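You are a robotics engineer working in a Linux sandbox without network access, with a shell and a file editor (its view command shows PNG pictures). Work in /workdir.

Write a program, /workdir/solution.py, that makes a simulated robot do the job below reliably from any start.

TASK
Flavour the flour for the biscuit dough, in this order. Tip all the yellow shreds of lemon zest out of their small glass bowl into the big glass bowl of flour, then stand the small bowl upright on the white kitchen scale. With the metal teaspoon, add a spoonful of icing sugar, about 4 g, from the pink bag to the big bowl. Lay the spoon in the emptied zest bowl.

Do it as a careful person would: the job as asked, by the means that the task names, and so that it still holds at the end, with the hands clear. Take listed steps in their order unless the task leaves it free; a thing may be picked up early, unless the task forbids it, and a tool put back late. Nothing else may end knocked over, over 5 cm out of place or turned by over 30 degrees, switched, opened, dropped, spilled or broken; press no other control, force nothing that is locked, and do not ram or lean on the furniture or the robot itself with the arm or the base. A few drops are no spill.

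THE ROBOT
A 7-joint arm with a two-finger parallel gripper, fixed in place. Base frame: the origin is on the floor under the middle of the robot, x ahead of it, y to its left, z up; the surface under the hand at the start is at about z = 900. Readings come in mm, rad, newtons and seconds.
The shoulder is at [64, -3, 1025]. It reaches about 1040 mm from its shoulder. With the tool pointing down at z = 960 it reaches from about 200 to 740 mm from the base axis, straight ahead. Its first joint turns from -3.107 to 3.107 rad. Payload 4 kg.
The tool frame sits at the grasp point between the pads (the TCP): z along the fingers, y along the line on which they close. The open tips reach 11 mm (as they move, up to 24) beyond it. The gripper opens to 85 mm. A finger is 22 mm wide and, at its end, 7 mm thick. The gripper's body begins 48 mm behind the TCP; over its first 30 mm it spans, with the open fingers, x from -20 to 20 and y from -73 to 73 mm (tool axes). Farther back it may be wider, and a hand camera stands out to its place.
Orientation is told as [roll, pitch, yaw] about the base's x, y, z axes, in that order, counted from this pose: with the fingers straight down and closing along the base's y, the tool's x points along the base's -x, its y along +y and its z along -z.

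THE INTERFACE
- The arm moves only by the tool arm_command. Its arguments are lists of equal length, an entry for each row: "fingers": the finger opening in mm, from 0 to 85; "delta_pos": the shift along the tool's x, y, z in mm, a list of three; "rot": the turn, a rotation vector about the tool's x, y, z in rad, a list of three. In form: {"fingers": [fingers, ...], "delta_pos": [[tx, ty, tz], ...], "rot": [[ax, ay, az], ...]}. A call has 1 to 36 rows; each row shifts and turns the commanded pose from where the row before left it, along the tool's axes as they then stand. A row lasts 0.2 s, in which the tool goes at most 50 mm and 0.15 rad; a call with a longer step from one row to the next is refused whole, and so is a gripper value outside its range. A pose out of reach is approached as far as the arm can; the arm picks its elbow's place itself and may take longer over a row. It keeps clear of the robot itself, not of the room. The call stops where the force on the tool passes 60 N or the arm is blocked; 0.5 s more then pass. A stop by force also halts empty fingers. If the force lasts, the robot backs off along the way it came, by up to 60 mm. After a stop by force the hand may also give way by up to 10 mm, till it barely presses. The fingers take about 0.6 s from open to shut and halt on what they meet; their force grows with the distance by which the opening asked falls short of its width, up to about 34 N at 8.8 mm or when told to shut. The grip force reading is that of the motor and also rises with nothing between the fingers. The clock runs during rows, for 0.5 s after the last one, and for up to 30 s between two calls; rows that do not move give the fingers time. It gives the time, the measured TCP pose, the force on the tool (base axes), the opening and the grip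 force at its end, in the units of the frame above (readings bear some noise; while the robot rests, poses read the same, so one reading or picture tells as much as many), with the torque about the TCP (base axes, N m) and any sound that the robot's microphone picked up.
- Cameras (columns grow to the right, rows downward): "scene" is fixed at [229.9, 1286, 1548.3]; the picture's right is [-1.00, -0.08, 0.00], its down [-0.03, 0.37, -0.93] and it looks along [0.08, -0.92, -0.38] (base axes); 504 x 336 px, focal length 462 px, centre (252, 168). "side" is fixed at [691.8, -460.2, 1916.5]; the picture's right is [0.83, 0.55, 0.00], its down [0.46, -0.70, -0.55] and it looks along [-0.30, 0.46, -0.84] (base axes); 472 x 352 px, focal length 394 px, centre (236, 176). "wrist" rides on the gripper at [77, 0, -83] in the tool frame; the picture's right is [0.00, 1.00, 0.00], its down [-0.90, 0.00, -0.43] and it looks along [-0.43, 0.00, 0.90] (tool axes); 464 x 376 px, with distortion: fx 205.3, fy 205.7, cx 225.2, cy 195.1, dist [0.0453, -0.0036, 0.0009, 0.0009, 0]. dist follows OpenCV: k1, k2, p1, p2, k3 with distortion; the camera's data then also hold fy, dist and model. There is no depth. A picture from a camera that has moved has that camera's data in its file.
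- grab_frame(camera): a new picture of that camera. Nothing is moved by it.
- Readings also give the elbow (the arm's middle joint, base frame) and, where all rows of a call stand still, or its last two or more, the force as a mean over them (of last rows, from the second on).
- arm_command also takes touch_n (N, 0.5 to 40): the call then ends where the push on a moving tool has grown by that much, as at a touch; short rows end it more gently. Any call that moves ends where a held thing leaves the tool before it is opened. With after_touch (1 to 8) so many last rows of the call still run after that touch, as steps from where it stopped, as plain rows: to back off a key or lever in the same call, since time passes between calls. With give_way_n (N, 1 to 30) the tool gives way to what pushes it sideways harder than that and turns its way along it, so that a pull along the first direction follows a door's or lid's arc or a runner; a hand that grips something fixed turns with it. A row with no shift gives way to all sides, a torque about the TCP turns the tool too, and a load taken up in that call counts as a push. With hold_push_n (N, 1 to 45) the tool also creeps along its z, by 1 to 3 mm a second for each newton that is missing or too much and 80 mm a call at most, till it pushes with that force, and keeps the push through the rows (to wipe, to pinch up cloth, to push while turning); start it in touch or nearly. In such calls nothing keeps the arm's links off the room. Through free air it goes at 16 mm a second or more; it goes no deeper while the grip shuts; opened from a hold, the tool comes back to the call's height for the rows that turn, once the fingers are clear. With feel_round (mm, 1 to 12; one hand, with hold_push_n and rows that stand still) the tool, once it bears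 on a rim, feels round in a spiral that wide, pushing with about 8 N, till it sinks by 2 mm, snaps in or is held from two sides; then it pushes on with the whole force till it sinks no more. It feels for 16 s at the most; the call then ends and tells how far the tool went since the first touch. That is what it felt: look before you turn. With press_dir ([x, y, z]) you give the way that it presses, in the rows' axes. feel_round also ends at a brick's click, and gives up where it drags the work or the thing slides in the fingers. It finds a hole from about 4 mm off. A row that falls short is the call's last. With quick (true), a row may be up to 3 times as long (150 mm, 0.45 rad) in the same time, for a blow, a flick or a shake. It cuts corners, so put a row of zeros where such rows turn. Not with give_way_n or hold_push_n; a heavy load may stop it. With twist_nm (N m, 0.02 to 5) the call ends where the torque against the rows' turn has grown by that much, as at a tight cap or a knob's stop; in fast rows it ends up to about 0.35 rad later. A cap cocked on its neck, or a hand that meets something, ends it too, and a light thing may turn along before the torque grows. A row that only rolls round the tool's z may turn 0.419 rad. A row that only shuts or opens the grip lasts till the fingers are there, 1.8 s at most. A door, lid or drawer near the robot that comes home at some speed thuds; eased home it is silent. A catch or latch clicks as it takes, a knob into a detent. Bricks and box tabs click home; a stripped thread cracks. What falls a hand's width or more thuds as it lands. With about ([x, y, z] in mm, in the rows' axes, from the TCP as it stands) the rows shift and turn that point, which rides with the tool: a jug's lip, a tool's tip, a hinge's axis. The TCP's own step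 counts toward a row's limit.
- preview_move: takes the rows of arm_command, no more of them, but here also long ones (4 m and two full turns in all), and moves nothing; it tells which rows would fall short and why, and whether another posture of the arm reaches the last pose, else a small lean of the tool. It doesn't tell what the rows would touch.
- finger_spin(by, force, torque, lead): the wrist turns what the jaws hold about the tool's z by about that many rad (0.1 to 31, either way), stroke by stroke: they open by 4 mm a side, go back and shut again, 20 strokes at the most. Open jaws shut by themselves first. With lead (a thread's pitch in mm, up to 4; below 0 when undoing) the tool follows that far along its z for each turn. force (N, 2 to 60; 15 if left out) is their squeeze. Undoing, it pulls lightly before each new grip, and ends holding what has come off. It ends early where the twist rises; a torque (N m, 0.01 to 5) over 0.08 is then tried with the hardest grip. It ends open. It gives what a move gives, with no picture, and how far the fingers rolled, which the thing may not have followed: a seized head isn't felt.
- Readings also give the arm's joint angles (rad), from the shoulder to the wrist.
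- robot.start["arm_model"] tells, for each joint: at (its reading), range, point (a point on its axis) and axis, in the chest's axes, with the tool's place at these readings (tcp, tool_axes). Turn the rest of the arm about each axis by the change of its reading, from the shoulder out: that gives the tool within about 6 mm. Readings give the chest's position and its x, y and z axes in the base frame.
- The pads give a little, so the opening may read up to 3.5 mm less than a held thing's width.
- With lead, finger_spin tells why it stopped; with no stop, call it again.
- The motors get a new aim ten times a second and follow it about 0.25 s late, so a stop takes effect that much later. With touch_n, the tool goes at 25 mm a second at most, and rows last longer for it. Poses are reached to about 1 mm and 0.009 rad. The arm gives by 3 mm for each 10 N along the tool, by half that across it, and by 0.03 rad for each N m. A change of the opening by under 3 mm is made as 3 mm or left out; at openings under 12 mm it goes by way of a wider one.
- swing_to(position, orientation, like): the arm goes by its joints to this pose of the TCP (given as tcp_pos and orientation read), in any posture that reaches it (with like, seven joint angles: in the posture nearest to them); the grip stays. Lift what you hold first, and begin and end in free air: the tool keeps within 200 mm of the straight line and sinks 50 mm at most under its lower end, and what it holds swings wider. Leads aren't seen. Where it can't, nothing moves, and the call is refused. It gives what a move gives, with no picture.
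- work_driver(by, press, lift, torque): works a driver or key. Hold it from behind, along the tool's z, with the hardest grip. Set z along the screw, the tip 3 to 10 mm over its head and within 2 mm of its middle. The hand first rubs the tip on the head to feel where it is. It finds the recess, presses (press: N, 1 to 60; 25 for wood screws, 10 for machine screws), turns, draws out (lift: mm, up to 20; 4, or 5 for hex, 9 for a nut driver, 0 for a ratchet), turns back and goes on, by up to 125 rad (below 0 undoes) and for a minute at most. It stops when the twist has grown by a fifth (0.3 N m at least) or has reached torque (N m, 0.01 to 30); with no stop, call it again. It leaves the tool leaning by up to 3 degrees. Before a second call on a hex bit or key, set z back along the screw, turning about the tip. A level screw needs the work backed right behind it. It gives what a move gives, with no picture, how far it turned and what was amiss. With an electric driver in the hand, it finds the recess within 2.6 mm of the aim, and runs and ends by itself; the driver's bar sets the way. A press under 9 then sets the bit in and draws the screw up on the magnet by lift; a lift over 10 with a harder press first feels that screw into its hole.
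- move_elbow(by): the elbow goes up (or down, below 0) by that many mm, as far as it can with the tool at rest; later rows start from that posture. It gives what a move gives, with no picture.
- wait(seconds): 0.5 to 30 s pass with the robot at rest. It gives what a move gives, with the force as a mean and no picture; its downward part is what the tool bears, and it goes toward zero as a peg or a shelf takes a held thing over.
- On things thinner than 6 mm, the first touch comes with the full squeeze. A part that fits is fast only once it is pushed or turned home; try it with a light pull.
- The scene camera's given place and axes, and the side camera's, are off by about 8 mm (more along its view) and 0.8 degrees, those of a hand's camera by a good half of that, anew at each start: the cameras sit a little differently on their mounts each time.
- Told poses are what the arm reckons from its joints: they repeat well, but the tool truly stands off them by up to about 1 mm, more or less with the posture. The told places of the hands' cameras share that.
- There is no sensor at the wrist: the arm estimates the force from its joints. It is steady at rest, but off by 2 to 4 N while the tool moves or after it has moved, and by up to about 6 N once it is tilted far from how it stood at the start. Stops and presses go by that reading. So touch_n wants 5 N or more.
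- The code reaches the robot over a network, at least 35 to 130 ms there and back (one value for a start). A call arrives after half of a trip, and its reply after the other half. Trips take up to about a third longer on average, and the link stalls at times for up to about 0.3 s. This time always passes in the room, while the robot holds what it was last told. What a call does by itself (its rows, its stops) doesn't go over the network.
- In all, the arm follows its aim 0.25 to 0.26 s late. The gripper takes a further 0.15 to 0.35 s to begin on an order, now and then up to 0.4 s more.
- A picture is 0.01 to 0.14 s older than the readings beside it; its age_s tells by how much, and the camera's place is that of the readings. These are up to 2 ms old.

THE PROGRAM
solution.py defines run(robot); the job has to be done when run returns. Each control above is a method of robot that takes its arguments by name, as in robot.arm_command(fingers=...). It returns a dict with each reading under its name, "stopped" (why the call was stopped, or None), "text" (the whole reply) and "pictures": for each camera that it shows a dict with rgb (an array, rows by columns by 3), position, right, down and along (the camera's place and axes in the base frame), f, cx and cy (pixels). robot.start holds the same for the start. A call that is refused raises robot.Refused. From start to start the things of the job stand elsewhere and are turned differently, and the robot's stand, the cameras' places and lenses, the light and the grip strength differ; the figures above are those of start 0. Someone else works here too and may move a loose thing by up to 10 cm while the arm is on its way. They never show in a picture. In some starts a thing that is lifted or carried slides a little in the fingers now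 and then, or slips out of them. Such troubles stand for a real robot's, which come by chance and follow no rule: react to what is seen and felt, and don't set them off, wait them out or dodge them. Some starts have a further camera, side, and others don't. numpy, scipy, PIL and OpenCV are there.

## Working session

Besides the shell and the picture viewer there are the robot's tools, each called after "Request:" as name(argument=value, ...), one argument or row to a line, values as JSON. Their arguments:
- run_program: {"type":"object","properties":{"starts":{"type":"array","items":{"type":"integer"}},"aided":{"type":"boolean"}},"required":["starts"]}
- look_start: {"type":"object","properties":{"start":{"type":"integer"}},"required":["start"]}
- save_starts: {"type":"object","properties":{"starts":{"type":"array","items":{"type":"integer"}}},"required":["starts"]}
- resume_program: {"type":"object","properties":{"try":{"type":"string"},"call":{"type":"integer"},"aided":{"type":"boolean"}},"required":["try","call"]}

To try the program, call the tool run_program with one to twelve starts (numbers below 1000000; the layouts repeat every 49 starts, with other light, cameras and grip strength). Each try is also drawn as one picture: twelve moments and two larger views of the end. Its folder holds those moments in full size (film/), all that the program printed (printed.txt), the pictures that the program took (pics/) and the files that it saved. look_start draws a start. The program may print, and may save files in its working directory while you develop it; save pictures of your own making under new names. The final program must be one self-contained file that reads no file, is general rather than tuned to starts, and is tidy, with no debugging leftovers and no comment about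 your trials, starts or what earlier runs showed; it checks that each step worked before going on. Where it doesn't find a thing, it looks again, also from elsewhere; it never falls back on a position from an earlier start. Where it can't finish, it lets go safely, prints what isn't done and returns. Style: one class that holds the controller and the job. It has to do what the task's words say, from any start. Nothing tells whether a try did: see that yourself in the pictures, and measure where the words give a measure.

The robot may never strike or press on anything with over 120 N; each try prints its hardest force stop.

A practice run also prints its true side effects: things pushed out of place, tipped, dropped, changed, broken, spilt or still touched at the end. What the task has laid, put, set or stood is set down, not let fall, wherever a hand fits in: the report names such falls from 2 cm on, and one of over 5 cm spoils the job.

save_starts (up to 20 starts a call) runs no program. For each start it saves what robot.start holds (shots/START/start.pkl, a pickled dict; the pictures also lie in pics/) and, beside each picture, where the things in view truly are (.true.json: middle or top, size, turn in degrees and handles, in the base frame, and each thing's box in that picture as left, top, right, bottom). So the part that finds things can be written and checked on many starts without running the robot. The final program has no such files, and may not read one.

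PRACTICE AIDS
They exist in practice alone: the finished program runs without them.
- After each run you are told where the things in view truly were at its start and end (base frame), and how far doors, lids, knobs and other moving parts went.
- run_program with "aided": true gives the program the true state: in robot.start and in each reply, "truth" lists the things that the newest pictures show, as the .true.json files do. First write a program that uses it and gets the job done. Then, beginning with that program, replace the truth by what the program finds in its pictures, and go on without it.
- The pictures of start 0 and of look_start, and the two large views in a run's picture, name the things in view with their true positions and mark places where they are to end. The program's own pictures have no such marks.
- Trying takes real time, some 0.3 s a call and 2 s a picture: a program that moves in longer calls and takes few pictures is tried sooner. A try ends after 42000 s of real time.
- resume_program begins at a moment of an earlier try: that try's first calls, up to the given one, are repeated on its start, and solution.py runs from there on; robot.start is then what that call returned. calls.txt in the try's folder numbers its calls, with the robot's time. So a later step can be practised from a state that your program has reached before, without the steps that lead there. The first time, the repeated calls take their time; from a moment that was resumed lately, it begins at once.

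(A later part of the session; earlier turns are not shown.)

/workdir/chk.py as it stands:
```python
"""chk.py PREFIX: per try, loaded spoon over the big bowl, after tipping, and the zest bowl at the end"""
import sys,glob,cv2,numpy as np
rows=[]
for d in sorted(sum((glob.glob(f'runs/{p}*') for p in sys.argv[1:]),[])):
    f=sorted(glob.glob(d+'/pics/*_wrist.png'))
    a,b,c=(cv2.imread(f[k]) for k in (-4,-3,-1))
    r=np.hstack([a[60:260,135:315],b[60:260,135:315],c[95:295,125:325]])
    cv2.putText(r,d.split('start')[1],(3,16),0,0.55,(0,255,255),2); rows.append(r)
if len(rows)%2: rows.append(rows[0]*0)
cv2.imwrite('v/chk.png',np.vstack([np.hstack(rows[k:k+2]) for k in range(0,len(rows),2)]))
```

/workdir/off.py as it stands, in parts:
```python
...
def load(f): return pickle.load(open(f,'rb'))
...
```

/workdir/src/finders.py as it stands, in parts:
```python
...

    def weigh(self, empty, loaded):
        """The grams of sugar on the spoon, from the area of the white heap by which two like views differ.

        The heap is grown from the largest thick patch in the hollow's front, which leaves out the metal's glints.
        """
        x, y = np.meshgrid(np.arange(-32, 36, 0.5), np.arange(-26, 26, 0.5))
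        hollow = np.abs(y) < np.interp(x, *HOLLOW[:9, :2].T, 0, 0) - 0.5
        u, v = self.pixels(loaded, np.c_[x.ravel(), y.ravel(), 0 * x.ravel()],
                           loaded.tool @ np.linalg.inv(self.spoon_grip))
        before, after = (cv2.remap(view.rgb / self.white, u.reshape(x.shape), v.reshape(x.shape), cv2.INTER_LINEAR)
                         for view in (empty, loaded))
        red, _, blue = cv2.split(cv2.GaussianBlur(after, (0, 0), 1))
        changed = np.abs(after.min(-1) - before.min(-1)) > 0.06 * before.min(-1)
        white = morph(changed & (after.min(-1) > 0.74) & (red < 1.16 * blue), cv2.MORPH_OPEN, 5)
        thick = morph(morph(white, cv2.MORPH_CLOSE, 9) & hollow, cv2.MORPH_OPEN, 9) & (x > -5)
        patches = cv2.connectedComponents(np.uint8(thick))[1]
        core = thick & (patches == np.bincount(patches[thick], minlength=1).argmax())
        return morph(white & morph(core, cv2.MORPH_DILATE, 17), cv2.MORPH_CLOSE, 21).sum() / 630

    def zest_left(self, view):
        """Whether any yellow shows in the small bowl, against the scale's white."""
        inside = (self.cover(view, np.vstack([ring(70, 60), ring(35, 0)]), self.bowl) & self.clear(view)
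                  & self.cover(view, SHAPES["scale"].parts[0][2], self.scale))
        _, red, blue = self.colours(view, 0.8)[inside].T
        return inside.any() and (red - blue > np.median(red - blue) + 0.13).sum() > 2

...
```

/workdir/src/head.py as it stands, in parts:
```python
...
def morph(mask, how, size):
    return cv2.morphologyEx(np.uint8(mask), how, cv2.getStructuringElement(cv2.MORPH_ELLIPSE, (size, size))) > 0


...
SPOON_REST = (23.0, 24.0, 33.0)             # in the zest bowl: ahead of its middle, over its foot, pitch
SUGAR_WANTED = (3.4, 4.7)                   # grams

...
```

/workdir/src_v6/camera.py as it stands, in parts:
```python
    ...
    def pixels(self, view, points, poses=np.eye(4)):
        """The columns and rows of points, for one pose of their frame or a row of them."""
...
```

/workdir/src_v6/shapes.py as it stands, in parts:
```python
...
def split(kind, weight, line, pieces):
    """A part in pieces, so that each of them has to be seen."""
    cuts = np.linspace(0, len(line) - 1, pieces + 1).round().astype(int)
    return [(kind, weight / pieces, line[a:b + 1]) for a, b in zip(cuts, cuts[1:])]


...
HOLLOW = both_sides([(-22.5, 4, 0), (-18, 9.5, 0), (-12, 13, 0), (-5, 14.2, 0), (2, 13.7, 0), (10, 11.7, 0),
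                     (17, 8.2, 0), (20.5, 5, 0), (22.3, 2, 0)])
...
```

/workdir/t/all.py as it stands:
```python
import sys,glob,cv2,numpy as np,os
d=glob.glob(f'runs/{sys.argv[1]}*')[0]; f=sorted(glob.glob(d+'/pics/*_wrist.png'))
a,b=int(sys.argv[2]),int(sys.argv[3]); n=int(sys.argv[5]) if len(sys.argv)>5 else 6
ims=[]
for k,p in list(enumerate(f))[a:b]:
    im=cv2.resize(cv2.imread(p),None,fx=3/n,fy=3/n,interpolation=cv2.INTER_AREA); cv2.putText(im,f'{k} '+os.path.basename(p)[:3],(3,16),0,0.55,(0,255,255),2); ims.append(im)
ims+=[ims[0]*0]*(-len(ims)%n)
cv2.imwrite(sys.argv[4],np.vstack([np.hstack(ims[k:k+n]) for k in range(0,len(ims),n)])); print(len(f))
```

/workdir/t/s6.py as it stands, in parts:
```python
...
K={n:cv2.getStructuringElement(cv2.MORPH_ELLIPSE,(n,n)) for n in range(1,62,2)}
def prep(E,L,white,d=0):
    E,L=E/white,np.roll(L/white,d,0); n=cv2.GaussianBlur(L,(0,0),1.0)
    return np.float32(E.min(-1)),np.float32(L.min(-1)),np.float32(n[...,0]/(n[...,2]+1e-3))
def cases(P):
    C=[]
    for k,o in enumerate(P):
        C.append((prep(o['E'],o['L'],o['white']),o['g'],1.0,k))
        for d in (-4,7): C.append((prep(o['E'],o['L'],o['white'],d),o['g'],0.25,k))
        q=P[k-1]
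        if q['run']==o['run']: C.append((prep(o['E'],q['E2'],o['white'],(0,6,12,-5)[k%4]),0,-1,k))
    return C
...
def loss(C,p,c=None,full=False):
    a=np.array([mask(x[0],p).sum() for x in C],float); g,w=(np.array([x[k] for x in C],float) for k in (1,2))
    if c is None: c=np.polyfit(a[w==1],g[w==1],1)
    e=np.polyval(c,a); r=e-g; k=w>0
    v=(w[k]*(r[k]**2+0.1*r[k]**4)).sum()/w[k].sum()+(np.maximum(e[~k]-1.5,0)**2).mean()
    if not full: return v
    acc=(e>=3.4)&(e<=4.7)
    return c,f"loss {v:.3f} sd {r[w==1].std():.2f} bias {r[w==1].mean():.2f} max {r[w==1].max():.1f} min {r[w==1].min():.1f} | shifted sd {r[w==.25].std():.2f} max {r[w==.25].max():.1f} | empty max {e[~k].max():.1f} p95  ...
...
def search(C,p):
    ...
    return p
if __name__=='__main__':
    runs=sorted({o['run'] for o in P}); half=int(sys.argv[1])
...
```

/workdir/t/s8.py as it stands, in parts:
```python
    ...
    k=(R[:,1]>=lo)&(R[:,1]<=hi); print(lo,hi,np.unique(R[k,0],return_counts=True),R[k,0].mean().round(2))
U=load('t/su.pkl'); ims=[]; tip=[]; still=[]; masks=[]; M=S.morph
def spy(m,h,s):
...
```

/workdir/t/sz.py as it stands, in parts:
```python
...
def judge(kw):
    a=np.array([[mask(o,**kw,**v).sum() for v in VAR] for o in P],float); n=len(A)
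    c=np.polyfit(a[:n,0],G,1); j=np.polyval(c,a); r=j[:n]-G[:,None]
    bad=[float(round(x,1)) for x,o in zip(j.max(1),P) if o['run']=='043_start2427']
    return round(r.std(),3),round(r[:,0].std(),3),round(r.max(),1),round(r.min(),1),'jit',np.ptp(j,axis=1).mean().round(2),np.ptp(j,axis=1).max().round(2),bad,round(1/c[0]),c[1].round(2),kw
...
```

View /workdir/v/m.png

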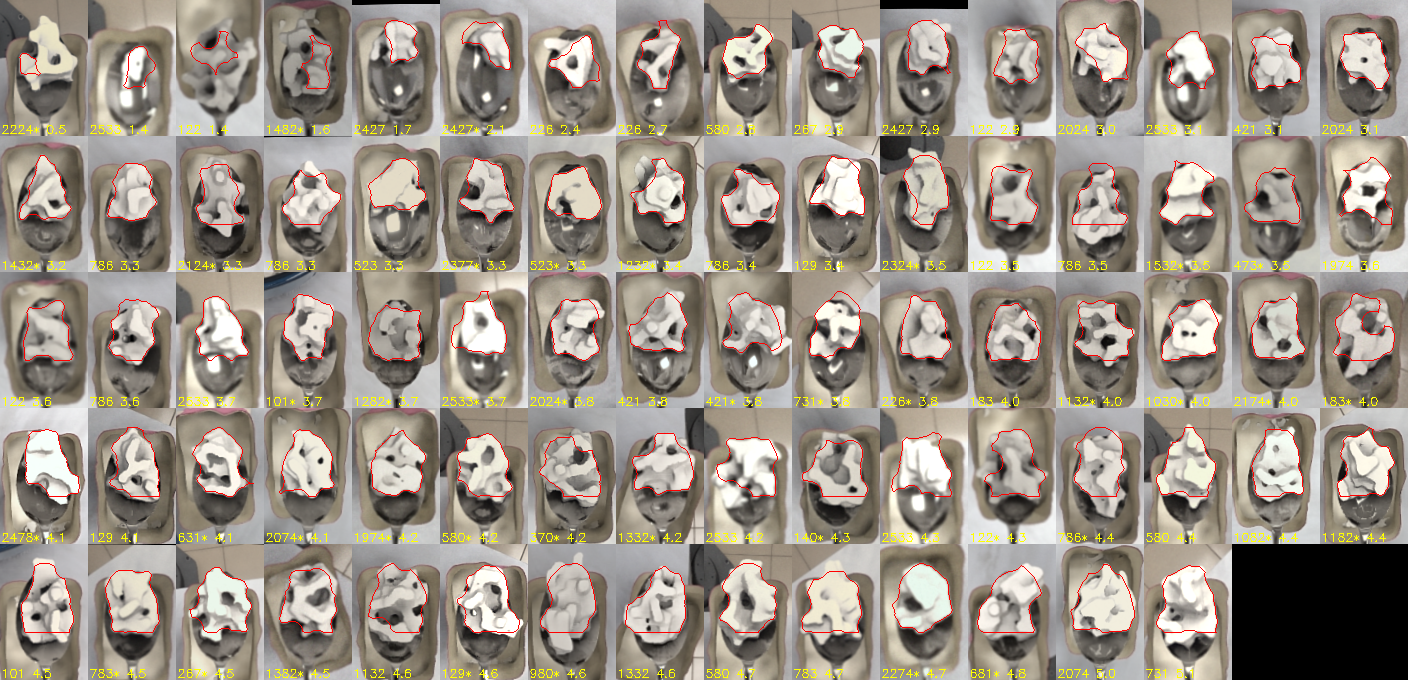

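```bash
cd /workdir && export OMP_NUM_THREADS=1 OPENBLAS_NUM_THREADS=1 && cat > t/s9.py <<'EOF'
import s6
from s6 import *
old={(o['run'],o['i']):o['old'] for o in load('t/su.pkl')}; old['043_start2427',2]=2.0
def light(o,k):
    if k%2: return o['E']*0.72,o['L']*0.72,o['white']
    w=np.array([[190,205,232],[225,205,190]][k//2%2],float)
    return *(np.minimum(o[x]/o['white']*w,255) for x in 'EL'),w
def more(P):
    C=cases(P)
    return C+[(prep(*light(o,k)),o['g'],0.5,k) for k,o in enumerate(P)]
CU=[(prep(o['E'],o['L'],o['white']),old[o['run'],o['i']],0.4,0) for o in U if (o['run'],o['i'])!=('033_start122',1)]
def mask(c,p):
    e,l,t=c; level=np.percentile(l[front],p['pct']); thr=max(p['frac']*level,p['low']*np.median(e[hollow]))
    m=np.uint8((l>thr)&(np.abs(l-e)>p['dif']*e)&(t<p['tan']*max(p['t0'],np.median(t[front&(l>=level)]))))
    m=cv2.morphologyEx(m,cv2.MORPH_OPEN,K[p['op']])
    core=cv2.morphologyEx(cv2.morphologyEx(m,cv2.MORPH_CLOSE,K[p['pre']])*h8,cv2.MORPH_OPEN,K[p['core']])*(X>p['rear'])
    lab=cv2.connectedComponents(core)[1]; k=np.bincount(lab[(core>0)&(X>p['pick'])],minlength=1).argmax()
    m=m*cv2.dilate(core*(lab==k),K[p['reach']])
    return cv2.morphologyEx(np.pad(m,22),cv2.MORPH_CLOSE,K[p['cl']])[22:-22,22:-22]
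s6.mask=mask
s6.GRID=dict(pct=(70,80,90),low=(0,1.0,1.1,1.2,1.3),frac=(.56,.6,.64,.68,.72),dif=(.03,.06,.1,.15),tan=(1.06,1.09,1.12,1.16,9),t0=(0,1.0,1.04),op=(3,5,7),pre=(1,5,9,13),core=(7,9,11,13),reach=(9,13,17,25),cl=(11,21,31,41),rear=(-30,-15,-10,-5),pick=(-30,0,8))
def report(C,p):
    c,s=loss(C,p,full=True); e=np.polyval(c,[mask(x[0],p).sum() for x in C]); g,w=(np.array([x[k] for x in C],float) for k in (1,2)); r=e-g
    print(p,'\n',s,'\n light sd %.2f max %.1f min %.1f | unweighed sd %.2f max %.1f min %.1f'%(r[w==.5].std(),r[w==.5].max(),r[w==.5].min(),r[w==.4].std(),r[w==.4].max(),r[w==.4].min()),flush=True)
if __name__=='__main__':
    C=more(P)+CU
    p=[dict(pct=90,low=1.1,frac=.6,dif=.06,tan=1.09,t0=0,op=5,pre=9,core=9,reach=17,cl=21,rear=-10,pick=0),dict(pct=70,low=1.2,frac=.68,dif=.06,tan=1.12,t0=1.0,op=5,pre=9,core=11,reach=13,cl=31,rear=-30,pick=8)][int(sys.argv[1])]
    report(C,p); report(C,search(C,p))
EOF
(python t/s9.py 0 > t/o0.txt 2>&1 & python t/s9.py 1 > t/o1.txt 2>&1; wait); cat t/o0.txt t/o1.txt
```

```text
{'pct': 90, 'low': 1.1, 'frac': 0.6, 'dif': 0.06, 'tan': 1.09, 't0': 0, 'op': 5, 'pre': 9, 'core': 9, 'reach': 17, 'cl': 21, 'rear': -10, 'pick': 0} 
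 loss 1.088 sd 0.67 bias -0.00 max 1.9 min -1.8 | shifted sd 0.76 max 2.2 | empty max 3.3 p95 2.1 | accepted {3: 20, 4: 29, 5: 12, 6: 2} 1/slope 646 + 0.18 
 light sd 1.04 max 2.4 min -4.2 | unweighed sd 0.86 max 1.7 min -4.9
{'pct': 90, 'low': 1.1, 'frac': 0.56, 'dif': 0.1, 'tan': 1.09, 't0': 1.0, 'op': 5, 'pre': 13, 'core': 11, 'reach': 17, 'cl': 21, 'rear': -10, 'pick': 0} 
 loss 0.716 sd 0.67 bias 0.00 max 2.0 min -1.9 | shifted sd 0.78 max 2.4 | empty max 3.2 p95 1.8 | accepted {3: 23, 4: 28, 5: 10, 6: 1} 1/slope 643 + 0.22 
 light sd 0.70 max 2.0 min -2.0 | unweighed sd 0.77 max 2.0 min -3.3
{'pct': 70, 'low': 1.2, 'frac': 0.68, 'dif': 0.06, 'tan': 1.12, 't0': 1.0, 'op': 5, 'pre': 9, 'core': 11, 'reach': 13, 'cl': 31, 'rear': -30, 'pick': 8} 
 loss 1.560 sd 0.88 bias -0.00 max 3.2 min -3.2 | shifted sd 0.95 max 3.4 | empty max 4.0 p95 2.2 | accepted {2: 2, 3: 19, 4: 25, 5: 11, 6: 3} 1/slope 792 + 0.98 
 light sd 0.98 max 3.2 min -4.5 | unweighed sd 1.07 max 0.9 min -4.5
{'pct': 90, 'low': 1.1, 'frac': 0.6, 'dif': 0.03, 'tan': 1.09, 't0': 1.0, 'op': 5, 'pre': 9, 'core': 9, 'reach': 9, 'cl': 21, 'rear': -10, 'pick': 8} 
 loss 0.814 sd 0.66 bias 0.00 max 1.9 min -1.9 | shifted sd 0.74 max 2.1 | empty max 3.7 p95 2.4 | accepted {3: 19, 4: 29, 5: 12, 6: 1} 1/slope 600 + 0.07 
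 light sd 0.73 max 2.0 min -2.4 | unweighed sd 0.81 max 1.7 min -4.8
```

```bash
cd /workdir && export OMP_NUM_THREADS=1 OPENBLAS_NUM_THREADS=1 && python - <<'EOF'
p='src/finders.py'; s=open(p).read()
a=s.index('    def weigh('); b=s.index('    def zest_left(')
s=s[:a]+'''    def weigh(self, empty, loaded):
        """The grams of sugar on the spoon, from the area of the white heap by which two like views differ.

        The heap is grown from one thick patch in the hollow, which leaves out glints and the bag's tan lining.
        """
        x, y = np.meshgrid(np.arange(-32, 36, 0.5), np.arange(-26, 26, 0.5))
        hollow = np.abs(y) < np.interp(x, *HOLLOW[:9, :2].T, 0, 0) - 0.5
        front = hollow & (x > 0)
        u, v = self.pixels(loaded, np.c_[x.ravel(), y.ravel(), 0 * x.ravel()],
                           loaded.tool @ np.linalg.inv(self.spoon_grip))
        before, after = (cv2.remap(view.rgb / self.white, u.reshape(x.shape), v.reshape(x.shape), cv2.INTER_LINEAR)
                         for view in (empty, loaded))
        red, _, blue = cv2.split(cv2.GaussianBlur(after, (0, 0), 1))
        before, after, warmth = before.min(-1), after.min(-1), red / (blue + 1e-3)
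        top = np.percentile(after[front], 90)
        bright = after > max(0.56 * top, 1.1 * np.median(before[hollow]))
        neutral = warmth < 1.09 * max(1, np.median(warmth[front & (after >= top)]))
        white = morph(bright & neutral & (np.abs(after - before) > 0.1 * before), cv2.MORPH_OPEN, 5)
        thick = morph(morph(white, cv2.MORPH_CLOSE, 13) & hollow, cv2.MORPH_OPEN, 11) & (x > -10)
        patches = cv2.connectedComponents(np.uint8(thick))[1]
        core = thick & (patches == np.bincount(patches[thick & front], minlength=1).argmax())
        return morph(white & morph(core, cv2.MORPH_DILATE, 17), cv2.MORPH_CLOSE, 21).sum() / 615

'''+s[b:]
open(p,'w').write(s)
EOF
python mk.py && python t/s8.py
```

```text
D 94 bias -0.11 sd 0.69 max 1.5 min -1.9
N 55 bias -0.00 sd 0.69 max 1.9 min -1.5
fit [0.95 0.22]
3.4 4.7 (array([2., 3., 4., 5., 6.]), array([ 1, 17, 29,  9,  1])) 3.86
3.4 4.6 (array([2., 3., 4., 5., 6.]), array([ 1, 17, 29,  7,  1])) 3.82
3.5 4.5 (array([3., 4., 5., 6.]), array([16, 26,  7,  1])) 3.86
3.3 4.5 (array([2., 3., 4., 5., 6.]), array([ 1, 18, 29,  8,  1])) 3.82
tipped [1.3, 2.3, 2.3, 2.6, 3.2, 3.2, 3.3, 3.3, 3.4, 3.5, 3.5, 3.6, 3.7, 3.7, 3.8, 3.8, 3.8, 3.9, 3.9, 4.0, 4.0, 4.1, 4.2, 4.3, 4.3, 4.3, 4.3, 4.3, 4.3, 4.4, 4.4, 4.5, 4.5, 4.5, 4.6, 4.7, 4.8, 4.8, 4.9, 5.2, 5.4]
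```

View /workdir/v/m.png

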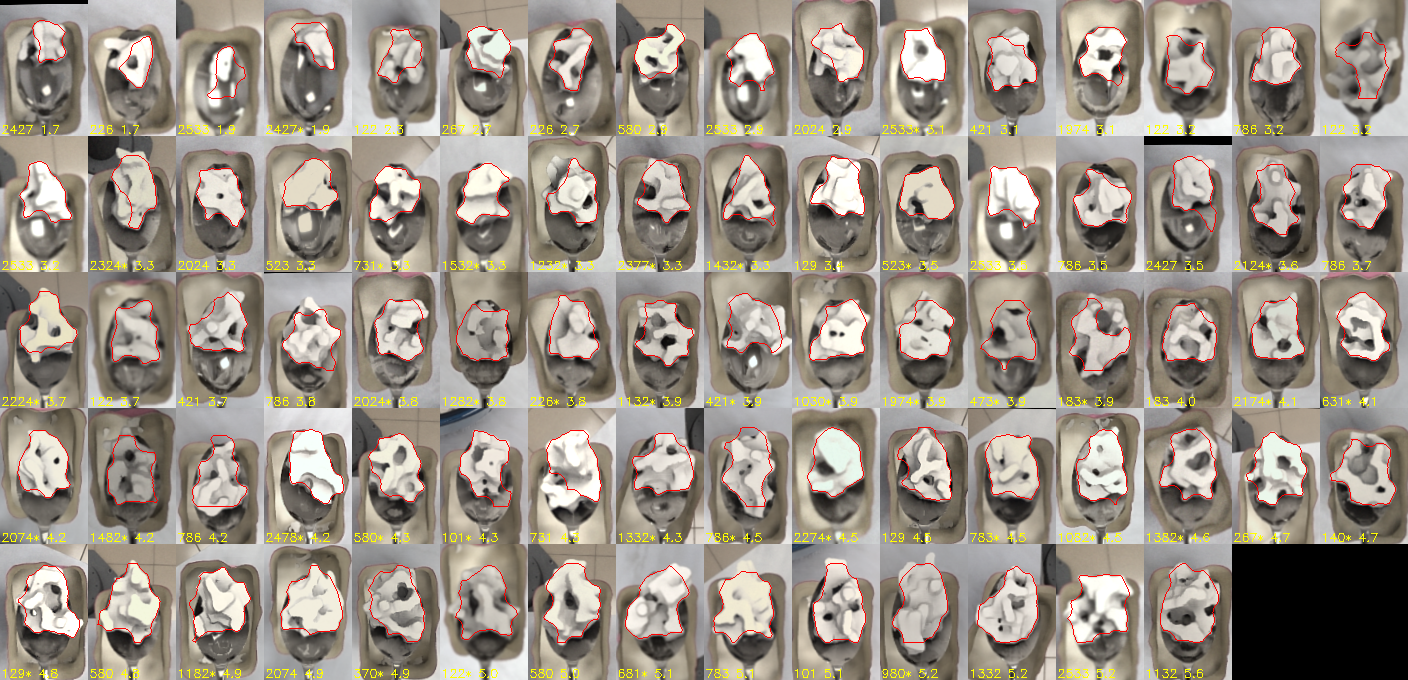

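```bash
cd /workdir && sed -i 's/^SUGAR_WANTED = (3.4, 4.7) /SUGAR_WANTED = (3.5, 4.7) /' src/head.py && python mk.py && grep -n "SUGAR_WANTED =" solution.py; grep -nE "truth|pickle|open\(|Spy|Dev\b" solution.py; awk 'length>120' solution.py | wc -l; cp -r src src_v7
```

```text
93:SUGAR_WANTED = (3.5, 4.7)                   # grams
0
```

Request:
run_program(
  starts=[2975,3026,3076,3126,3176,3231,3281,3291,3344,3413,3433,3506],
)

```text
start 2975: the program ran to its end; ended at 277 s after 116 calls; force stops 0; side effects: none; picture: runs/045_start2975/film.png
truly, at the start (base frame, mm): zest bowl middle [402.0, 113.0, 933.0], turned 2.0 degrees; glass mixing bowl middle [480.0, -130.0, 959.0], turned -90.0 degrees; kitchen scale pan top [653.0, 106.0, 918.0], turned -87.0 degrees; teaspoon middle [383.0, 407.0, 907.0], turned -154.0 degrees; bag of icing sugar middle [327.0, -329.0, 969.0], turned 158.0 degrees; kitchen scale tare button middle [552.0, 46.0, 919.0], slid to -0.0 (shut 0.0, open 2.0)
truly, at the end (base frame, mm): zest bowl middle [656.0, 109.0, 951.0], turned -27.0 degrees; glass mixing bowl middle [480.0, -130.0, 959.0], turned -90.0 degrees; kitchen scale pan top [653.0, 106.0, 918.0], turned -87.0 degrees; teaspoon middle [667.0, 120.0, 959.0], turned -135.0 degrees; bag of icing sugar middle [327.0, -329.0, 969.0], turned 158.0 degrees; kitchen scale middle [635.0, 105.0, 909.0], turned -87.0 degrees; kitchen scale tare button middle [552.0, 46.0, 919.0], slid to -0.0 (shut 0.0, open 2.0); pastry brush middle [650.0, 310.0, 906.0], turned -2.0 degrees; icing bowl middle [855.0, 195.0, 927.0], turned -90.0 degrees; filling bowl middle [850.0, 50.0, 927.0], turned -90.0 degrees; ring biscuit middle [798.0, 390.0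, 909.0], turned -5.0 degrees; round biscuit middle [840.0, 366.0, 909.0], turned -90.0 degrees; biscuit dough middle [600.0, 450.0, 912.0]; lid middle [1030.0, 185.0, 1145.0], turned -80.0 degrees; ring biscuit middle [798.0, 440.0, 909.0], turned -22.0 degrees; biscuit plate middle [840.0, 415.0, 912.0], turned -90.0 degrees
truly, parts that move: kitchen scale tare button slides from 0 (shut) to 2 (open) mm: -0 at the start, -0 to -0 on the way, -0 at the end; top baking unit drawer slides from 0 (shut) to 475 (open) mm: 0 at the start, 0 to 0 on the way, 0 at the end; cooker front left knob turns from 180 (shut) to 0 (open) degrees: 180 at the start, 180 to 180 on the way, 180 at the end
Done.

start 3026: the program ran to its end; ended at 293 s after 139 calls; force stops 0; side effects: none; picture: runs/045_start3026/film.png
truly, at the start (base frame, mm): zest bowl middle [390.0, 80.0, 933.0], turned -90.0 degrees; glass mixing bowl middle [480.0, -180.0, 959.0], turned -90.0 degrees; kitchen scale pan top [653.0, 56.0, 918.0], turned -87.0 degrees; teaspoon middle [347.0, 369.0, 907.0], turned 94.0 degrees; bag of icing sugar middle [293.0, -279.0, 969.0], turned 85.0 degrees; kitchen scale tare button middle [552.0, -5.0, 919.0], slid to -0.0 (shut 0.0, open 2.0)
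truly, at the end (base frame, mm): zest bowl middle [665.0, 69.0, 951.0], turned -142.0 degrees; glass mixing bowl middle [480.0, -180.0, 959.0], turned -90.0 degrees; kitchen scale pan top [653.0, 56.0, 918.0], turned -87.0 degrees; teaspoon middle [676.0, 57.0, 959.0], turned 135.0 degrees; bag of icing sugar middle [293.0, -279.0, 969.0], turned 85.0 degrees; kitchen scale middle [635.0, 55.0, 909.0], turned -87.0 degrees; kitchen scale tare button middle [552.0, -5.0, 919.0], slid to -0.0 (shut 0.0, open 2.0); filling bowl middle [850.0, 0.0, 927.0], turned -90.0 degrees; icing bowl middle [855.0, 145.0, 927.0], turned -90.0 degrees; pastry brush middle [650.0, 260.0, 906.0], turned -2.0 degrees; lid middle [1030.0, 135.0, 1145.0], turned -80.0 degrees; ring biscuit middle [798.0, 340.0, 909.0], turned -5.0 degrees; round biscuit middle [840.0, 316.0, 909.0], turned -90.0 degrees; open bag of flour middle [1025.0, 0.0, 994.0], turned -96.0 degrees; amaretto bottle middle [1030.0, 135.0, 1026.0], turned -80.0 degrees; biscuit dough middle [600.0, 400.0, 912.0]
truly, parts that move: kitchen scale tare button slides from 0 (shut) to 2 (open) mm: -0 at the start, -0 to -0 on the way, -0 at the end; top baking unit drawer slides from 0 (shut) to 475 (open) mm: 0 at the start, 0 to 0 on the way, 0 at the end
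Setback: the spoon has moved
Done.

start 3076: the program ran to its end; ended at 254 s after 119 calls; force stops 0; side effects: none; picture: runs/045_start3076/film.png
truly, at the start (base frame, mm): zest bowl middle [361.0, 95.0, 933.0], turned 91.0 degrees; glass mixing bowl middle [480.0, -130.0, 959.0], turned -90.0 degrees; teaspoon middle [388.0, 427.0, 907.0], turned -160.0 degrees; bag of icing sugar middle [283.0, -178.0, 969.0], turned 109.0 degrees; kitchen scale tare button middle [552.0, 46.0, 919.0], slid to -0.0 (shut 0.0, open 2.0)
truly, at the end (base frame, mm): zest bowl middle [659.0, 108.0, 951.0], turned 6.0 degrees; glass mixing bowl middle [480.0, -130.0, 959.0], turned -90.0 degrees; kitchen scale pan top [653.0, 106.0, 918.0], turned -87.0 degrees; teaspoon middle [673.0, 100.0, 959.0], turned 150.0 degrees; bag of icing sugar middle [283.0, -178.0, 969.0], turned 109.0 degrees; kitchen scale middle [635.0, 105.0, 909.0], turned -87.0 degrees; kitchen scale tare button middle [552.0, 46.0, 919.0], slid to -0.0 (shut 0.0, open 2.0); filling bowl middle [850.0, 50.0, 927.0], turned -90.0 degrees; icing bowl middle [855.0, 195.0, 927.0], turned -90.0 degrees; pastry brush middle [650.0, 310.0, 906.0], turned -2.0 degrees; lid middle [1030.0, 185.0, 1145.0], turned -80.0 degrees; open bag of flour middle [1025.0, 50.0, 994.0], turned -96.0 degrees; round biscuit middle [840.0, 366.0, 909.0], turned -90.0 degrees; ring biscuit middle [798.0, 390.0, 909.0], turned -5.0 degrees; amaretto bottle middle [1030.0, 185.0, 1026.0], turned -80.0 degrees; egg yolk middle [834.0, -236.0, 912.0]
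truly, parts that move: kitchen scale tare button slides from 0 (shut) to 2 (open) mm: -0 at the start, -0 to -0 on the way, -0 at the end; top baking unit drawer slides from 0 (shut) to 475 (open) mm: 0 at the start, 0 to 0 on the way, 0 at the end
Done.

start 3126: the program ran to its end; ended at 335 s after 140 calls; force stops 0; side effects: none; picture: runs/045_start3126/film.png
truly, at the start (base frame, mm): zest bowl middle [390.0, 80.0, 933.0], turned -90.0 degrees; glass mixing bowl middle [480.0, -180.0, 959.0], turned -90.0 degrees; kitchen scale pan top [653.0, 56.0, 918.0], turned -87.0 degrees; teaspoon middle [482.0, 349.0, 907.0], turned -75.0 degrees; bag of icing sugar middle [335.0, -379.0, 969.0], turned -95.0 degrees; kitchen scale tare button middle [552.0, -5.0, 919.0], slid to -0.0 (shut 0.0, open 2.0)
truly, at the end (base frame, mm): zest bowl middle [654.0, 58.0, 951.0], turned -162.0 degrees; glass mixing bowl middle [480.0, -180.0, 959.0], turned -90.0 degrees; kitchen scale pan top [653.0, 56.0, 918.0], turned -87.0 degrees; teaspoon middle [667.0, 45.0, 960.0], turned 135.0 degrees; bag of icing sugar middle [335.0, -379.0, 969.0], turned -95.0 degrees; kitchen scale middle [635.0, 55.0, 909.0], turned -87.0 degrees; kitchen scale tare button middle [552.0, -5.0, 919.0], slid to -0.0 (shut 0.0, open 2.0); filling bowl middle [850.0, 0.0, 927.0], turned -90.0 degrees; icing bowl middle [855.0, 145.0, 927.0], turned -90.0 degrees; pastry brush middle [650.0, 260.0, 906.0], turned -2.0 degrees; lid middle [1030.0, 135.0, 1145.0], turned -80.0 degrees; open bag of flour middle [1025.0, 0.0, 994.0], turned -96.0 degrees; ring biscuit middle [798.0, 340.0, 909.0], turned -5.0 degrees; round biscuit middle [840.0, 316.0, 909.0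], turned -90.0 degrees; amaretto bottle middle [1030.0, 135.0, 1026.0], turned -80.0 degrees; biscuit dough middle [600.0, 400.0, 912.0]
truly, parts that move: kitchen scale tare button slides from 0 (shut) to 2 (open) mm: -0 at the start, -0 to -0 on the way, -0 at the end; top baking unit drawer slides from 0 (shut) to 475 (open) mm: 0 at the start, 0 to 0 on the way, 0 at the end; cooker front left knob turns from 180 (shut) to 0 (open) degrees: 180 at the start, 180 to 180 on the way, 180 at the end
Done.

start 3176: the program ran to its end; ended at 252 s after 113 calls; force stops 0; side effects: none; picture: runs/045_start3176/film.png
truly, at the start (base frame, mm): zest bowl middle [383.0, 160.0, 933.0], turned 147.0 degrees; glass mixing bowl middle [480.0, -130.0, 959.0], turned -90.0 degrees; kitchen scale pan top [653.0, 106.0, 918.0], turned -87.0 degrees; teaspoon middle [316.0, 456.0, 907.0], turned -80.0 degrees; bag of icing sugar middle [321.0, -336.0, 969.0], turned -140.0 degrees; kitchen scale tare button middle [552.0, 45.0, 919.0], slid to -0.0 (shut 0.0, open 2.0)
truly, at the end (base frame, mm): zest bowl middle [654.0, 107.0, 951.0], turned 73.0 degrees; glass mixing bowl middle [480.0, -130.0, 959.0], turned -90.0 degrees; kitchen scale pan top [653.0, 106.0, 918.0], turned -87.0 degrees; teaspoon middle [664.0, 124.0, 960.0], turned -120.0 degrees; bag of icing sugar middle [319.0, -338.0, 969.0], turned -139.0 degrees; kitchen scale middle [635.0, 105.0, 909.0], turned -87.0 degrees; kitchen scale tare button middle [552.0, 45.0, 919.0], slid to -0.0 (shut 0.0, open 2.0); pastry brush middle [650.0, 310.0, 906.0], turned -2.0 degrees; icing bowl middle [855.0, 195.0, 927.0], turned -90.0 degrees; filling bowl middle [850.0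, 50.0, 927.0], turned -90.0 degrees; ring biscuit middle [798.0, 390.0, 909.0], turned -5.0 degrees; round biscuit middle [840.0, 366.0, 909.0], turned -90.0 degrees; biscuit dough middle [600.0, 450.0, 912.0]; ring biscuit middle [798.0, 439.0, 909.0], turned -22.0 degrees; biscuit plate middle [840.0, 415.0, 912.0], turned -90.0 degrees; round biscuit middle [882.0, 390.0, 909.0], turned -74.0 degrees
truly, parts that move: kitchen scale tare button slides from 0 (shut) to 2 (open) mm: -0 at the start, -0 to -0 on the way, -0 at the end
Done.

start 3231: the program ran to its end; ended at 292 s after 142 calls; force stops 0; side effects: none; picture: runs/045_start3231/film.png
truly, at the start (base frame, mm): zest bowl middle [411.0, 96.0, 933.0], turned -173.0 degrees; glass mixing bowl middle [480.0, -130.0, 959.0], turned -90.0 degrees; kitchen scale pan top [653.0, 106.0, 918.0], turned -87.0 degrees; teaspoon middle [297.0, 443.0, 907.0], turned -84.0 degrees; bag of icing sugar middle [401.0, -337.0, 969.0], turned -162.0 degrees; kitchen scale tare button middle [552.0, 45.0, 919.0], slid to -0.0 (shut 0.0, open 2.0)
truly, at the end (base frame, mm): zest bowl middle [655.0, 109.0, 951.0], turned 159.0 degrees; glass mixing bowl middle [480.0, -130.0, 959.0], turned -90.0 degrees; kitchen scale pan top [653.0, 106.0, 918.0], turned -87.0 degrees; teaspoon middle [668.0, 118.0, 959.0], turned -149.0 degrees; bag of icing sugar middle [401.0, -337.0, 969.0], turned -162.0 degrees; kitchen scale middle [635.0, 105.0, 909.0], turned -87.0 degrees; kitchen scale tare button middle [552.0, 45.0, 919.0], slid to -0.0 (shut 0.0, open 2.0); pastry brush middle [650.0, 310.0, 906.0], turned -2.0 degrees; icing bowl middle [855.0, 195.0, 927.0], turned -90.0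 degrees; filling bowl middle [850.0, 50.0, 927.0], turned -90.0 degrees; ring biscuit middle [798.0, 390.0, 909.0], turned -5.0 degrees; round biscuit middle [840.0, 366.0, 909.0], turned -90.0 degrees; biscuit dough middle [600.0, 450.0, 912.0]; lid middle [1030.0, 185.0, 1145.0], turned -80.0 degrees; ring biscuit middle [798.0, 439.0, 909.0], turned -22.0 degrees; biscuit plate middle [840.0, 415.0, 912.0], turned -90.0 degrees
truly, parts that move: kitchen scale tare button slides from 0 (shut) to 2 (open) mm: -0 at the start, -0 to -0 on the way, -0 at the end; cooker front left knob turns from 180 (shut) to 0 (open) degrees: 180 at the start, 180 to 180 on the way, 180 at the end
Setback: the spoon has moved
Done.

start 3281: the program ran to its end; ended at 436 s after 227 calls; force stops 0; side effects: none; picture: runs/045_start3281/film.png
truly, at the start (base frame, mm): zest bowl middle [397.0, 164.0, 933.0], turned 81.0 degrees; glass mixing bowl middle [480.0, -80.0, 959.0], turned -90.0 degrees; kitchen scale pan top [653.0, 156.0, 918.0], turned -87.0 degrees; teaspoon middle [306.0, 412.0, 907.0], turned -127.0 degrees; bag of icing sugar middle [344.0, -295.0, 969.0], turned -46.0 degrees; kitchen scale tare button middle [552.0, 95.0, 919.0], slid to -0.0 (shut 0.0, open 2.0)
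truly, at the end (base frame, mm): zest bowl middle [664.0, 172.0, 951.0], turned 55.0 degrees; glass mixing bowl middle [480.0, -80.0, 959.0], turned -90.0 degrees; kitchen scale pan top [655.0, 155.0, 918.0], turned -86.0 degrees; teaspoon middle [676.0, 151.0, 961.0], turned 119.0 degrees; bag of icing sugar middle [344.0, -295.0, 969.0], turned -46.0 degrees; kitchen scale middle [637.0, 154.0, 909.0], turned -86.0 degrees; kitchen scale tare button middle [555.0, 93.0, 919.0], slid to -0.0 (shut 0.0, open 2.0); filling bowl middle [850.0, 100.0, 927.0], turned -90.0 degrees; icing bowl middle [855.0, 245.0, 927.0], turned -90.0 degrees; pastry brush middle [650.0, 360.0, 906.0], turned -2.0 degrees; lid middle [1030.0, 235.0, 1145.0], turned -80.0 degrees; ring biscuit middle [798.0, 440.0, 909.0], turned -5.0 degrees; round biscuit middle [840.0, 416.0, 909.0], turned -90.0 degrees; open bag of flour middle [1025.0, 100.0, 994.0], turned -96.0 degrees; amaretto bottle middle [1030.0, 235.0, 1026.0], turned -80.0 degrees; biscuit dough middle [600.0, 500.0, 912.0]
truly, parts that move: kitchen scale tare button slides from 0 (shut) to 2 (open) mm: -0 at the start, -0 to -0 on the way, -0 at the end; top baking unit drawer slides from 0 (shut) to 475 (open) mm: 0 at the start, 0 to 0 on the way, 0 at the end; right baking cupboard door turns from 0 (shut) to 108 (open) degrees: 0 at the start, 0 to 0 on the way, 0 at the end; cooker front left knob turns from 180 (shut) to 0 (open) degrees: 180 at the start, 180 to 180 on the way, 180 at the end; second baking unit drawer slides from 0 (shut) to 475 (open) mm: 0 at the start, 0 to 0 on the way, 0 at the end
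Setback: the spoon sits askew in the fingers
Setback: stopped in row 8: the held thing left the tool; the commanded pose is now the measured one
Setback: the spoon sits askew in the fingers
Done.

start 3291: the program ran to its end; ended at 232 s after 104 calls; force stops 0; side effects: none; picture: runs/045_start3291/film.png
truly, at the start (base frame, mm): zest bowl middle [433.0, 209.0, 933.0], turned -142.0 degrees; glass mixing bowl middle [580.0, -180.0, 959.0], turned -90.0 degrees; kitchen scale pan top [753.0, 56.0, 918.0], turned -87.0 degrees; teaspoon middle [459.0, 410.0, 907.0], turned -109.0 degrees; bag of icing sugar middle [483.0, -374.0, 969.0], turned 83.0 degrees
truly, at the end (base frame, mm): zest bowl middle [757.0, 62.0, 951.0], turned 175.0 degrees; glass mixing bowl middle [580.0, -180.0, 959.0], turned -90.0 degrees; kitchen scale pan top [753.0, 56.0, 918.0], turned -87.0 degrees; teaspoon middle [767.0, 49.0, 959.0], turned 121.0 degrees; bag of icing sugar middle [483.0, -374.0, 969.0], turned 83.0 degrees; kitchen scale tare button middle [652.0, -4.0, 919.0], slid to -0.0 (shut 0.0, open 2.0); kitchen scale middle [735.0, 55.0, 909.0], turned -87.0 degrees; pastry brush middle [750.0, 260.0, 906.0], turned -2.0 degrees; filling bowl middle [950.0, 0.0, 927.0], turned -90.0 degrees; icing bowl middle [955.0, 145.0, 927.0], turned -90.0 degrees; biscuit dough middle [700.0, 400.0, 912.0]; ring biscuit middle [898.0, 340.0, 909.0], turned -5.0 degrees
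truly, parts that move: kitchen scale tare button slides from 0 (shut) to 2 (open) mm: -0 at the start, -0 to -0 on the way, -0 at the end; top baking unit drawer slides from 0 (shut) to 475 (open) mm: 0 at the start, 0 to 0 on the way, 0 at the end; cooker front left knob turns from 180 (shut) to 0 (open) degrees: 180 at the start, 180 to 180 on the way, 180 at the end
Done.

start 3344: the program ran to its end; ended at 372 s after 185 calls; force stops 0; side effects: none; picture: runs/045_start3344/film.png
truly, at the start (base frame, mm): zest bowl middle [440.0, 80.0, 933.0], turned -90.0 degrees; glass mixing bowl middle [530.0, -180.0, 959.0], turned -90.0 degrees; kitchen scale pan top [703.0, 56.0, 918.0], turned -87.0 degrees; teaspoon middle [401.0, 391.0, 907.0], turned 86.0 degrees; bag of icing sugar middle [470.0, -410.0, 969.0], turned -90.0 degrees; kitchen scale tare button middle [602.0, -5.0, 919.0], slid to -0.0 (shut 0.0, open 2.0)
truly, at the end (base frame, mm): zest bowl middle [706.0, 63.0, 951.0], turned -131.0 degrees; glass mixing bowl middle [530.0, -180.0, 959.0], turned -90.0 degrees; kitchen scale pan top [703.0, 56.0, 918.0], turned -87.0 degrees; teaspoon middle [723.0, 52.0, 960.0], turned 150.0 degrees; bag of icing sugar middle [470.0, -410.0, 969.0], turned -90.0 degrees; kitchen scale middle [685.0, 55.0, 909.0], turned -87.0 degrees; kitchen scale tare button middle [602.0, -5.0, 919.0], slid to -0.0 (shut 0.0, open 2.0); filling bowl middle [900.0, 0.0, 927.0], turned -90.0 degrees; pastry brush middle [700.0, 260.0, 906.0], turned -2.0 degrees; icing bowl middle [905.0, 145.0, 927.0], turned -90.0 degrees; ring biscuit middle [848.0, 340.0, 909.0], turned -5.0 degrees; round biscuit middle [890.0, 316.0, 909.0],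 turned -90.0 degrees; biscuit dough middle [650.0, 400.0, 912.0]; lid middle [1080.0, 135.0, 1145.0], turned -80.0 degrees; open bag of flour middle [1075.0, 0.0, 994.0], turned -96.0 degrees; egg yolk middle [884.0, -286.0, 912.0]
truly, parts that move: kitchen scale tare button slides from 0 (shut) to 2 (open) mm: -0 at the start, -0 to -0 on the way, -0 at the end; cooker front left knob turns from 180 (shut) to 0 (open) degrees: 180 at the start, 180 to 180 on the way, 180 at the end; cooker back left knob turns from 180 (shut) to 0 (open) degrees: 180 at the start, 180 to 180 on the way, 180 at the end
Setback: the arm has no way to do that
Done.

start 3413: the program ran to its end; ended at 678 s after 342 calls; force stops 0; side effects: none; picture: runs/045_start3413/film.png
truly, at the start (base frame, mm): zest bowl middle [476.0, 48.0, 933.0], turned -179.0 degrees; glass mixing bowl middle [580.0, -180.0, 959.0], turned -90.0 degrees; kitchen scale pan top [753.0, 56.0, 918.0], turned -87.0 degrees; teaspoon middle [481.0, 404.0, 907.0], turned -79.0 degrees; bag of icing sugar middle [506.0, -390.0, 969.0], turned 72.0 degrees; kitchen scale tare button middle [652.0, -5.0, 919.0], slid to -0.0 (shut 0.0, open 2.0)
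truly, at the end (base frame, mm): zest bowl middle [763.0, 61.0, 951.0], turned 142.0 degrees; glass mixing bowl middle [580.0, -180.0, 959.0], turned -90.0 degrees; kitchen scale pan top [753.0, 56.0, 918.0], turned -87.0 degrees; teaspoon middle [777.0, 54.0, 959.0], turned 150.0 degrees; bag of icing sugar middle [506.0, -390.0, 969.0], turned 72.0 degrees; kitchen scale tare button middle [652.0, -5.0, 919.0], slid to -0.0 (shut 0.0, open 2.0); kitchen scale middle [735.0, 55.0, 909.0], turned -87.0 degrees; pastry brush middle [750.0, 260.0, 906.0], turned -2.0 degrees; filling bowl middle [950.0, 0.0, 927.0], turned -90.0 degrees; icing bowl middle [955.0, 145.0, 927.0], turned -90.0 degrees; biscuit dough middle [700.0, 400.0, 912.0]; ring biscuit middle [898.0, 340.0, 909.0], turned -5.0 degrees; round biscuit middle [940.0, 316.0, 909.0], turned -90.0 degrees
truly, parts that move: kitchen scale tare button slides from 0 (shut) to 2 (open) mm: -0 at the start, -0 to -0 on the way, -0 at the end; top baking unit drawer slides from 0 (shut) to 475 (open) mm: 0 at the start, 0 to 0 on the way, 0 at the end; cooker front left knob turns from 180 (shut) to 0 (open) degrees: 180 at the start, 180 to 180 on the way, 180 at the end; second baking unit drawer slides from 0 (shut) to 475 (open) mm: 0 at the start, 0 to 0 on the way, 0 at the end
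Setback: the arm has no way to do that
Setback: the arm has no way to do that
Setback: the arm has no way to do that
Setback: the arm has no way to do that
Done.

start 3433: the program ran to its end; ended at 240 s after 114 calls; force stops 0; side effects: none; picture: runs/045_start3433/film.png
truly, at the start (base frame, mm): zest bowl middle [361.0, 156.0, 933.0], turned -58.0 degrees; glass mixing bowl middle [363.0, -105.0, 959.0], turned -177.0 degrees; kitchen scale pan top [653.0, 106.0, 918.0], turned -87.0 degrees; teaspoon middle [380.0, 417.0, 907.0], turned -110.0 degrees; bag of icing sugar middle [336.0, -311.0, 969.0], turned -80.0 degrees
truly, at the end (base frame, mm): zest bowl middle [658.0, 110.0, 951.0], turned -55.0 degrees; glass mixing bowl middle [363.0, -105.0, 959.0], turned -177.0 degrees; kitchen scale pan top [653.0, 106.0, 918.0], turned -87.0 degrees; teaspoon middle [670.0, 99.0, 959.0], turned 136.0 degrees; bag of icing sugar middle [336.0, -311.0, 969.0], turned -80.0 degrees; kitchen scale middle [635.0, 105.0, 909.0], turned -87.0 degrees; kitchen scale tare button middle [552.0, 45.0, 919.0], slid to -0.0 (shut 0.0, open 2.0); filling bowl middle [850.0, 50.0, 927.0], turned -90.0 degrees; icing bowl middle [855.0, 195.0, 927.0], turned -90.0 degrees; pastry brush middle [650.0, 310.0, 906.0], turned -2.0 degrees; open bag of flour middle [1025.0, 50.0, 994.0], turned -96.0 degrees; round biscuit middle [840.0, 366.0, 909.0], turned -90.0 degrees; ring biscuit middle [798.0, 390.0, 909.0], turned -5.0 degrees; amaretto bottle middle [1030.0, 185.0, 1026.0], turned -80.0 degrees; biscuit dough middle [600.0, 450.0, 912.0]; yolk bowl middle [862.0, -252.0, 933.0], turned -20.0 degrees
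truly, parts that move: kitchen scale tare button slides from 0 (shut) to 2 (open) mm: -0 at the start, -0 to -0 on the way, -0 at the end
Done.

start 3506: the program ran to its end; ended at 277 s after 136 calls; force stops 0; side effects: none; picture: runs/045_start3506/film.png
truly, at the start (base frame, mm): zest bowl middle [417.0, 158.0, 933.0], turned 84.0 degrees; glass mixing bowl middle [580.0, -80.0, 959.0], turned -90.0 degrees; kitchen scale pan top [753.0, 156.0, 918.0], turned -87.0 degrees; teaspoon middle [406.0, 331.0, 907.0], turned -30.0 degrees; bag of icing sugar middle [438.0, -292.0, 969.0], turned 105.0 degrees
truly, at the end (base frame, mm): zest bowl middle [755.0, 160.0, 951.0], turned 28.0 degrees; glass mixing bowl middle [580.0, -80.0, 959.0], turned -90.0 degrees; kitchen scale pan top [753.0, 156.0, 918.0], turned -87.0 degrees; teaspoon middle [769.0, 149.0, 959.0], turned 135.0 degrees; bag of icing sugar middle [438.0, -292.0, 969.0], turned 105.0 degrees; kitchen scale tare button middle [652.0, 95.0, 919.0], slid to -0.0 (shut 0.0, open 2.0); kitchen scale middle [735.0, 155.0, 909.0], turned -87.0 degrees; pastry brush middle [750.0, 360.0, 906.0], turned -2.0 degrees; filling bowl middle [950.0, 100.0, 927.0], turned -90.0 degrees; icing bowl middle [955.0, 245.0, 927.0], turned -90.0 degrees; biscuit dough middle [700.0, 500.0, 912.0]
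truly, parts that move: kitchen scale tare button slides from 0 (shut) to 2 (open) mm: -0 at the start, -0 to -0 on the way, -0 at the end; top baking unit drawer slides from 0 (shut) to 475 (open) mm: 0 at the start, 0 to 0 on the way, 0 at the end; right baking cupboard door turns from 0 (shut) to 108 (open) degrees: 0 at the start, 0 to 0 on the way, 0 at the end
Setback: the spoon has moved
Done.
```

```bash
cd /workdir && export OMP_NUM_THREADS=1 OPENBLAS_NUM_THREADS=1 && sed -i 's/a\[60:260,135:315\],b\[60:260,135:315\]/a[10:210,135:315],b[10:210,135:315]/' chk.py && python chk.py 045_ && python t/all.py 045_start3281 10 99 v/a.png 7 && python t/su.py t/su2.pkl 045
```

```text
48
045_start2975 [np.float64(2.7), np.float64(4.3)]
045_start3026 [np.float64(4.0)]
045_start3076 []
045_start3126 [np.float64(5.2), np.float64(2.8), np.float64(3.2), np.float64(3.4), np.float64(4.1)]
045_start3176 [np.float64(2.6), np.float64(3.7)]
045_start3231 [np.float64(4.6)]
045_start3281 [np.float64(2.4), np.float64(3.6)]
045_start3291 [np.float64(3.7)]
045_start3344 [np.float64(4.1), np.float64(2.9), np.float64(1.4), np.float64(2.9), np.float64(4.3)]
045_start3413 [np.float64(3.0), np.float64(2.5), np.float64(4.1), np.float64(4.3)]
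045_start3433 [np.float64(4.2)]
045_start3506 [np.float64(4.5)]
```

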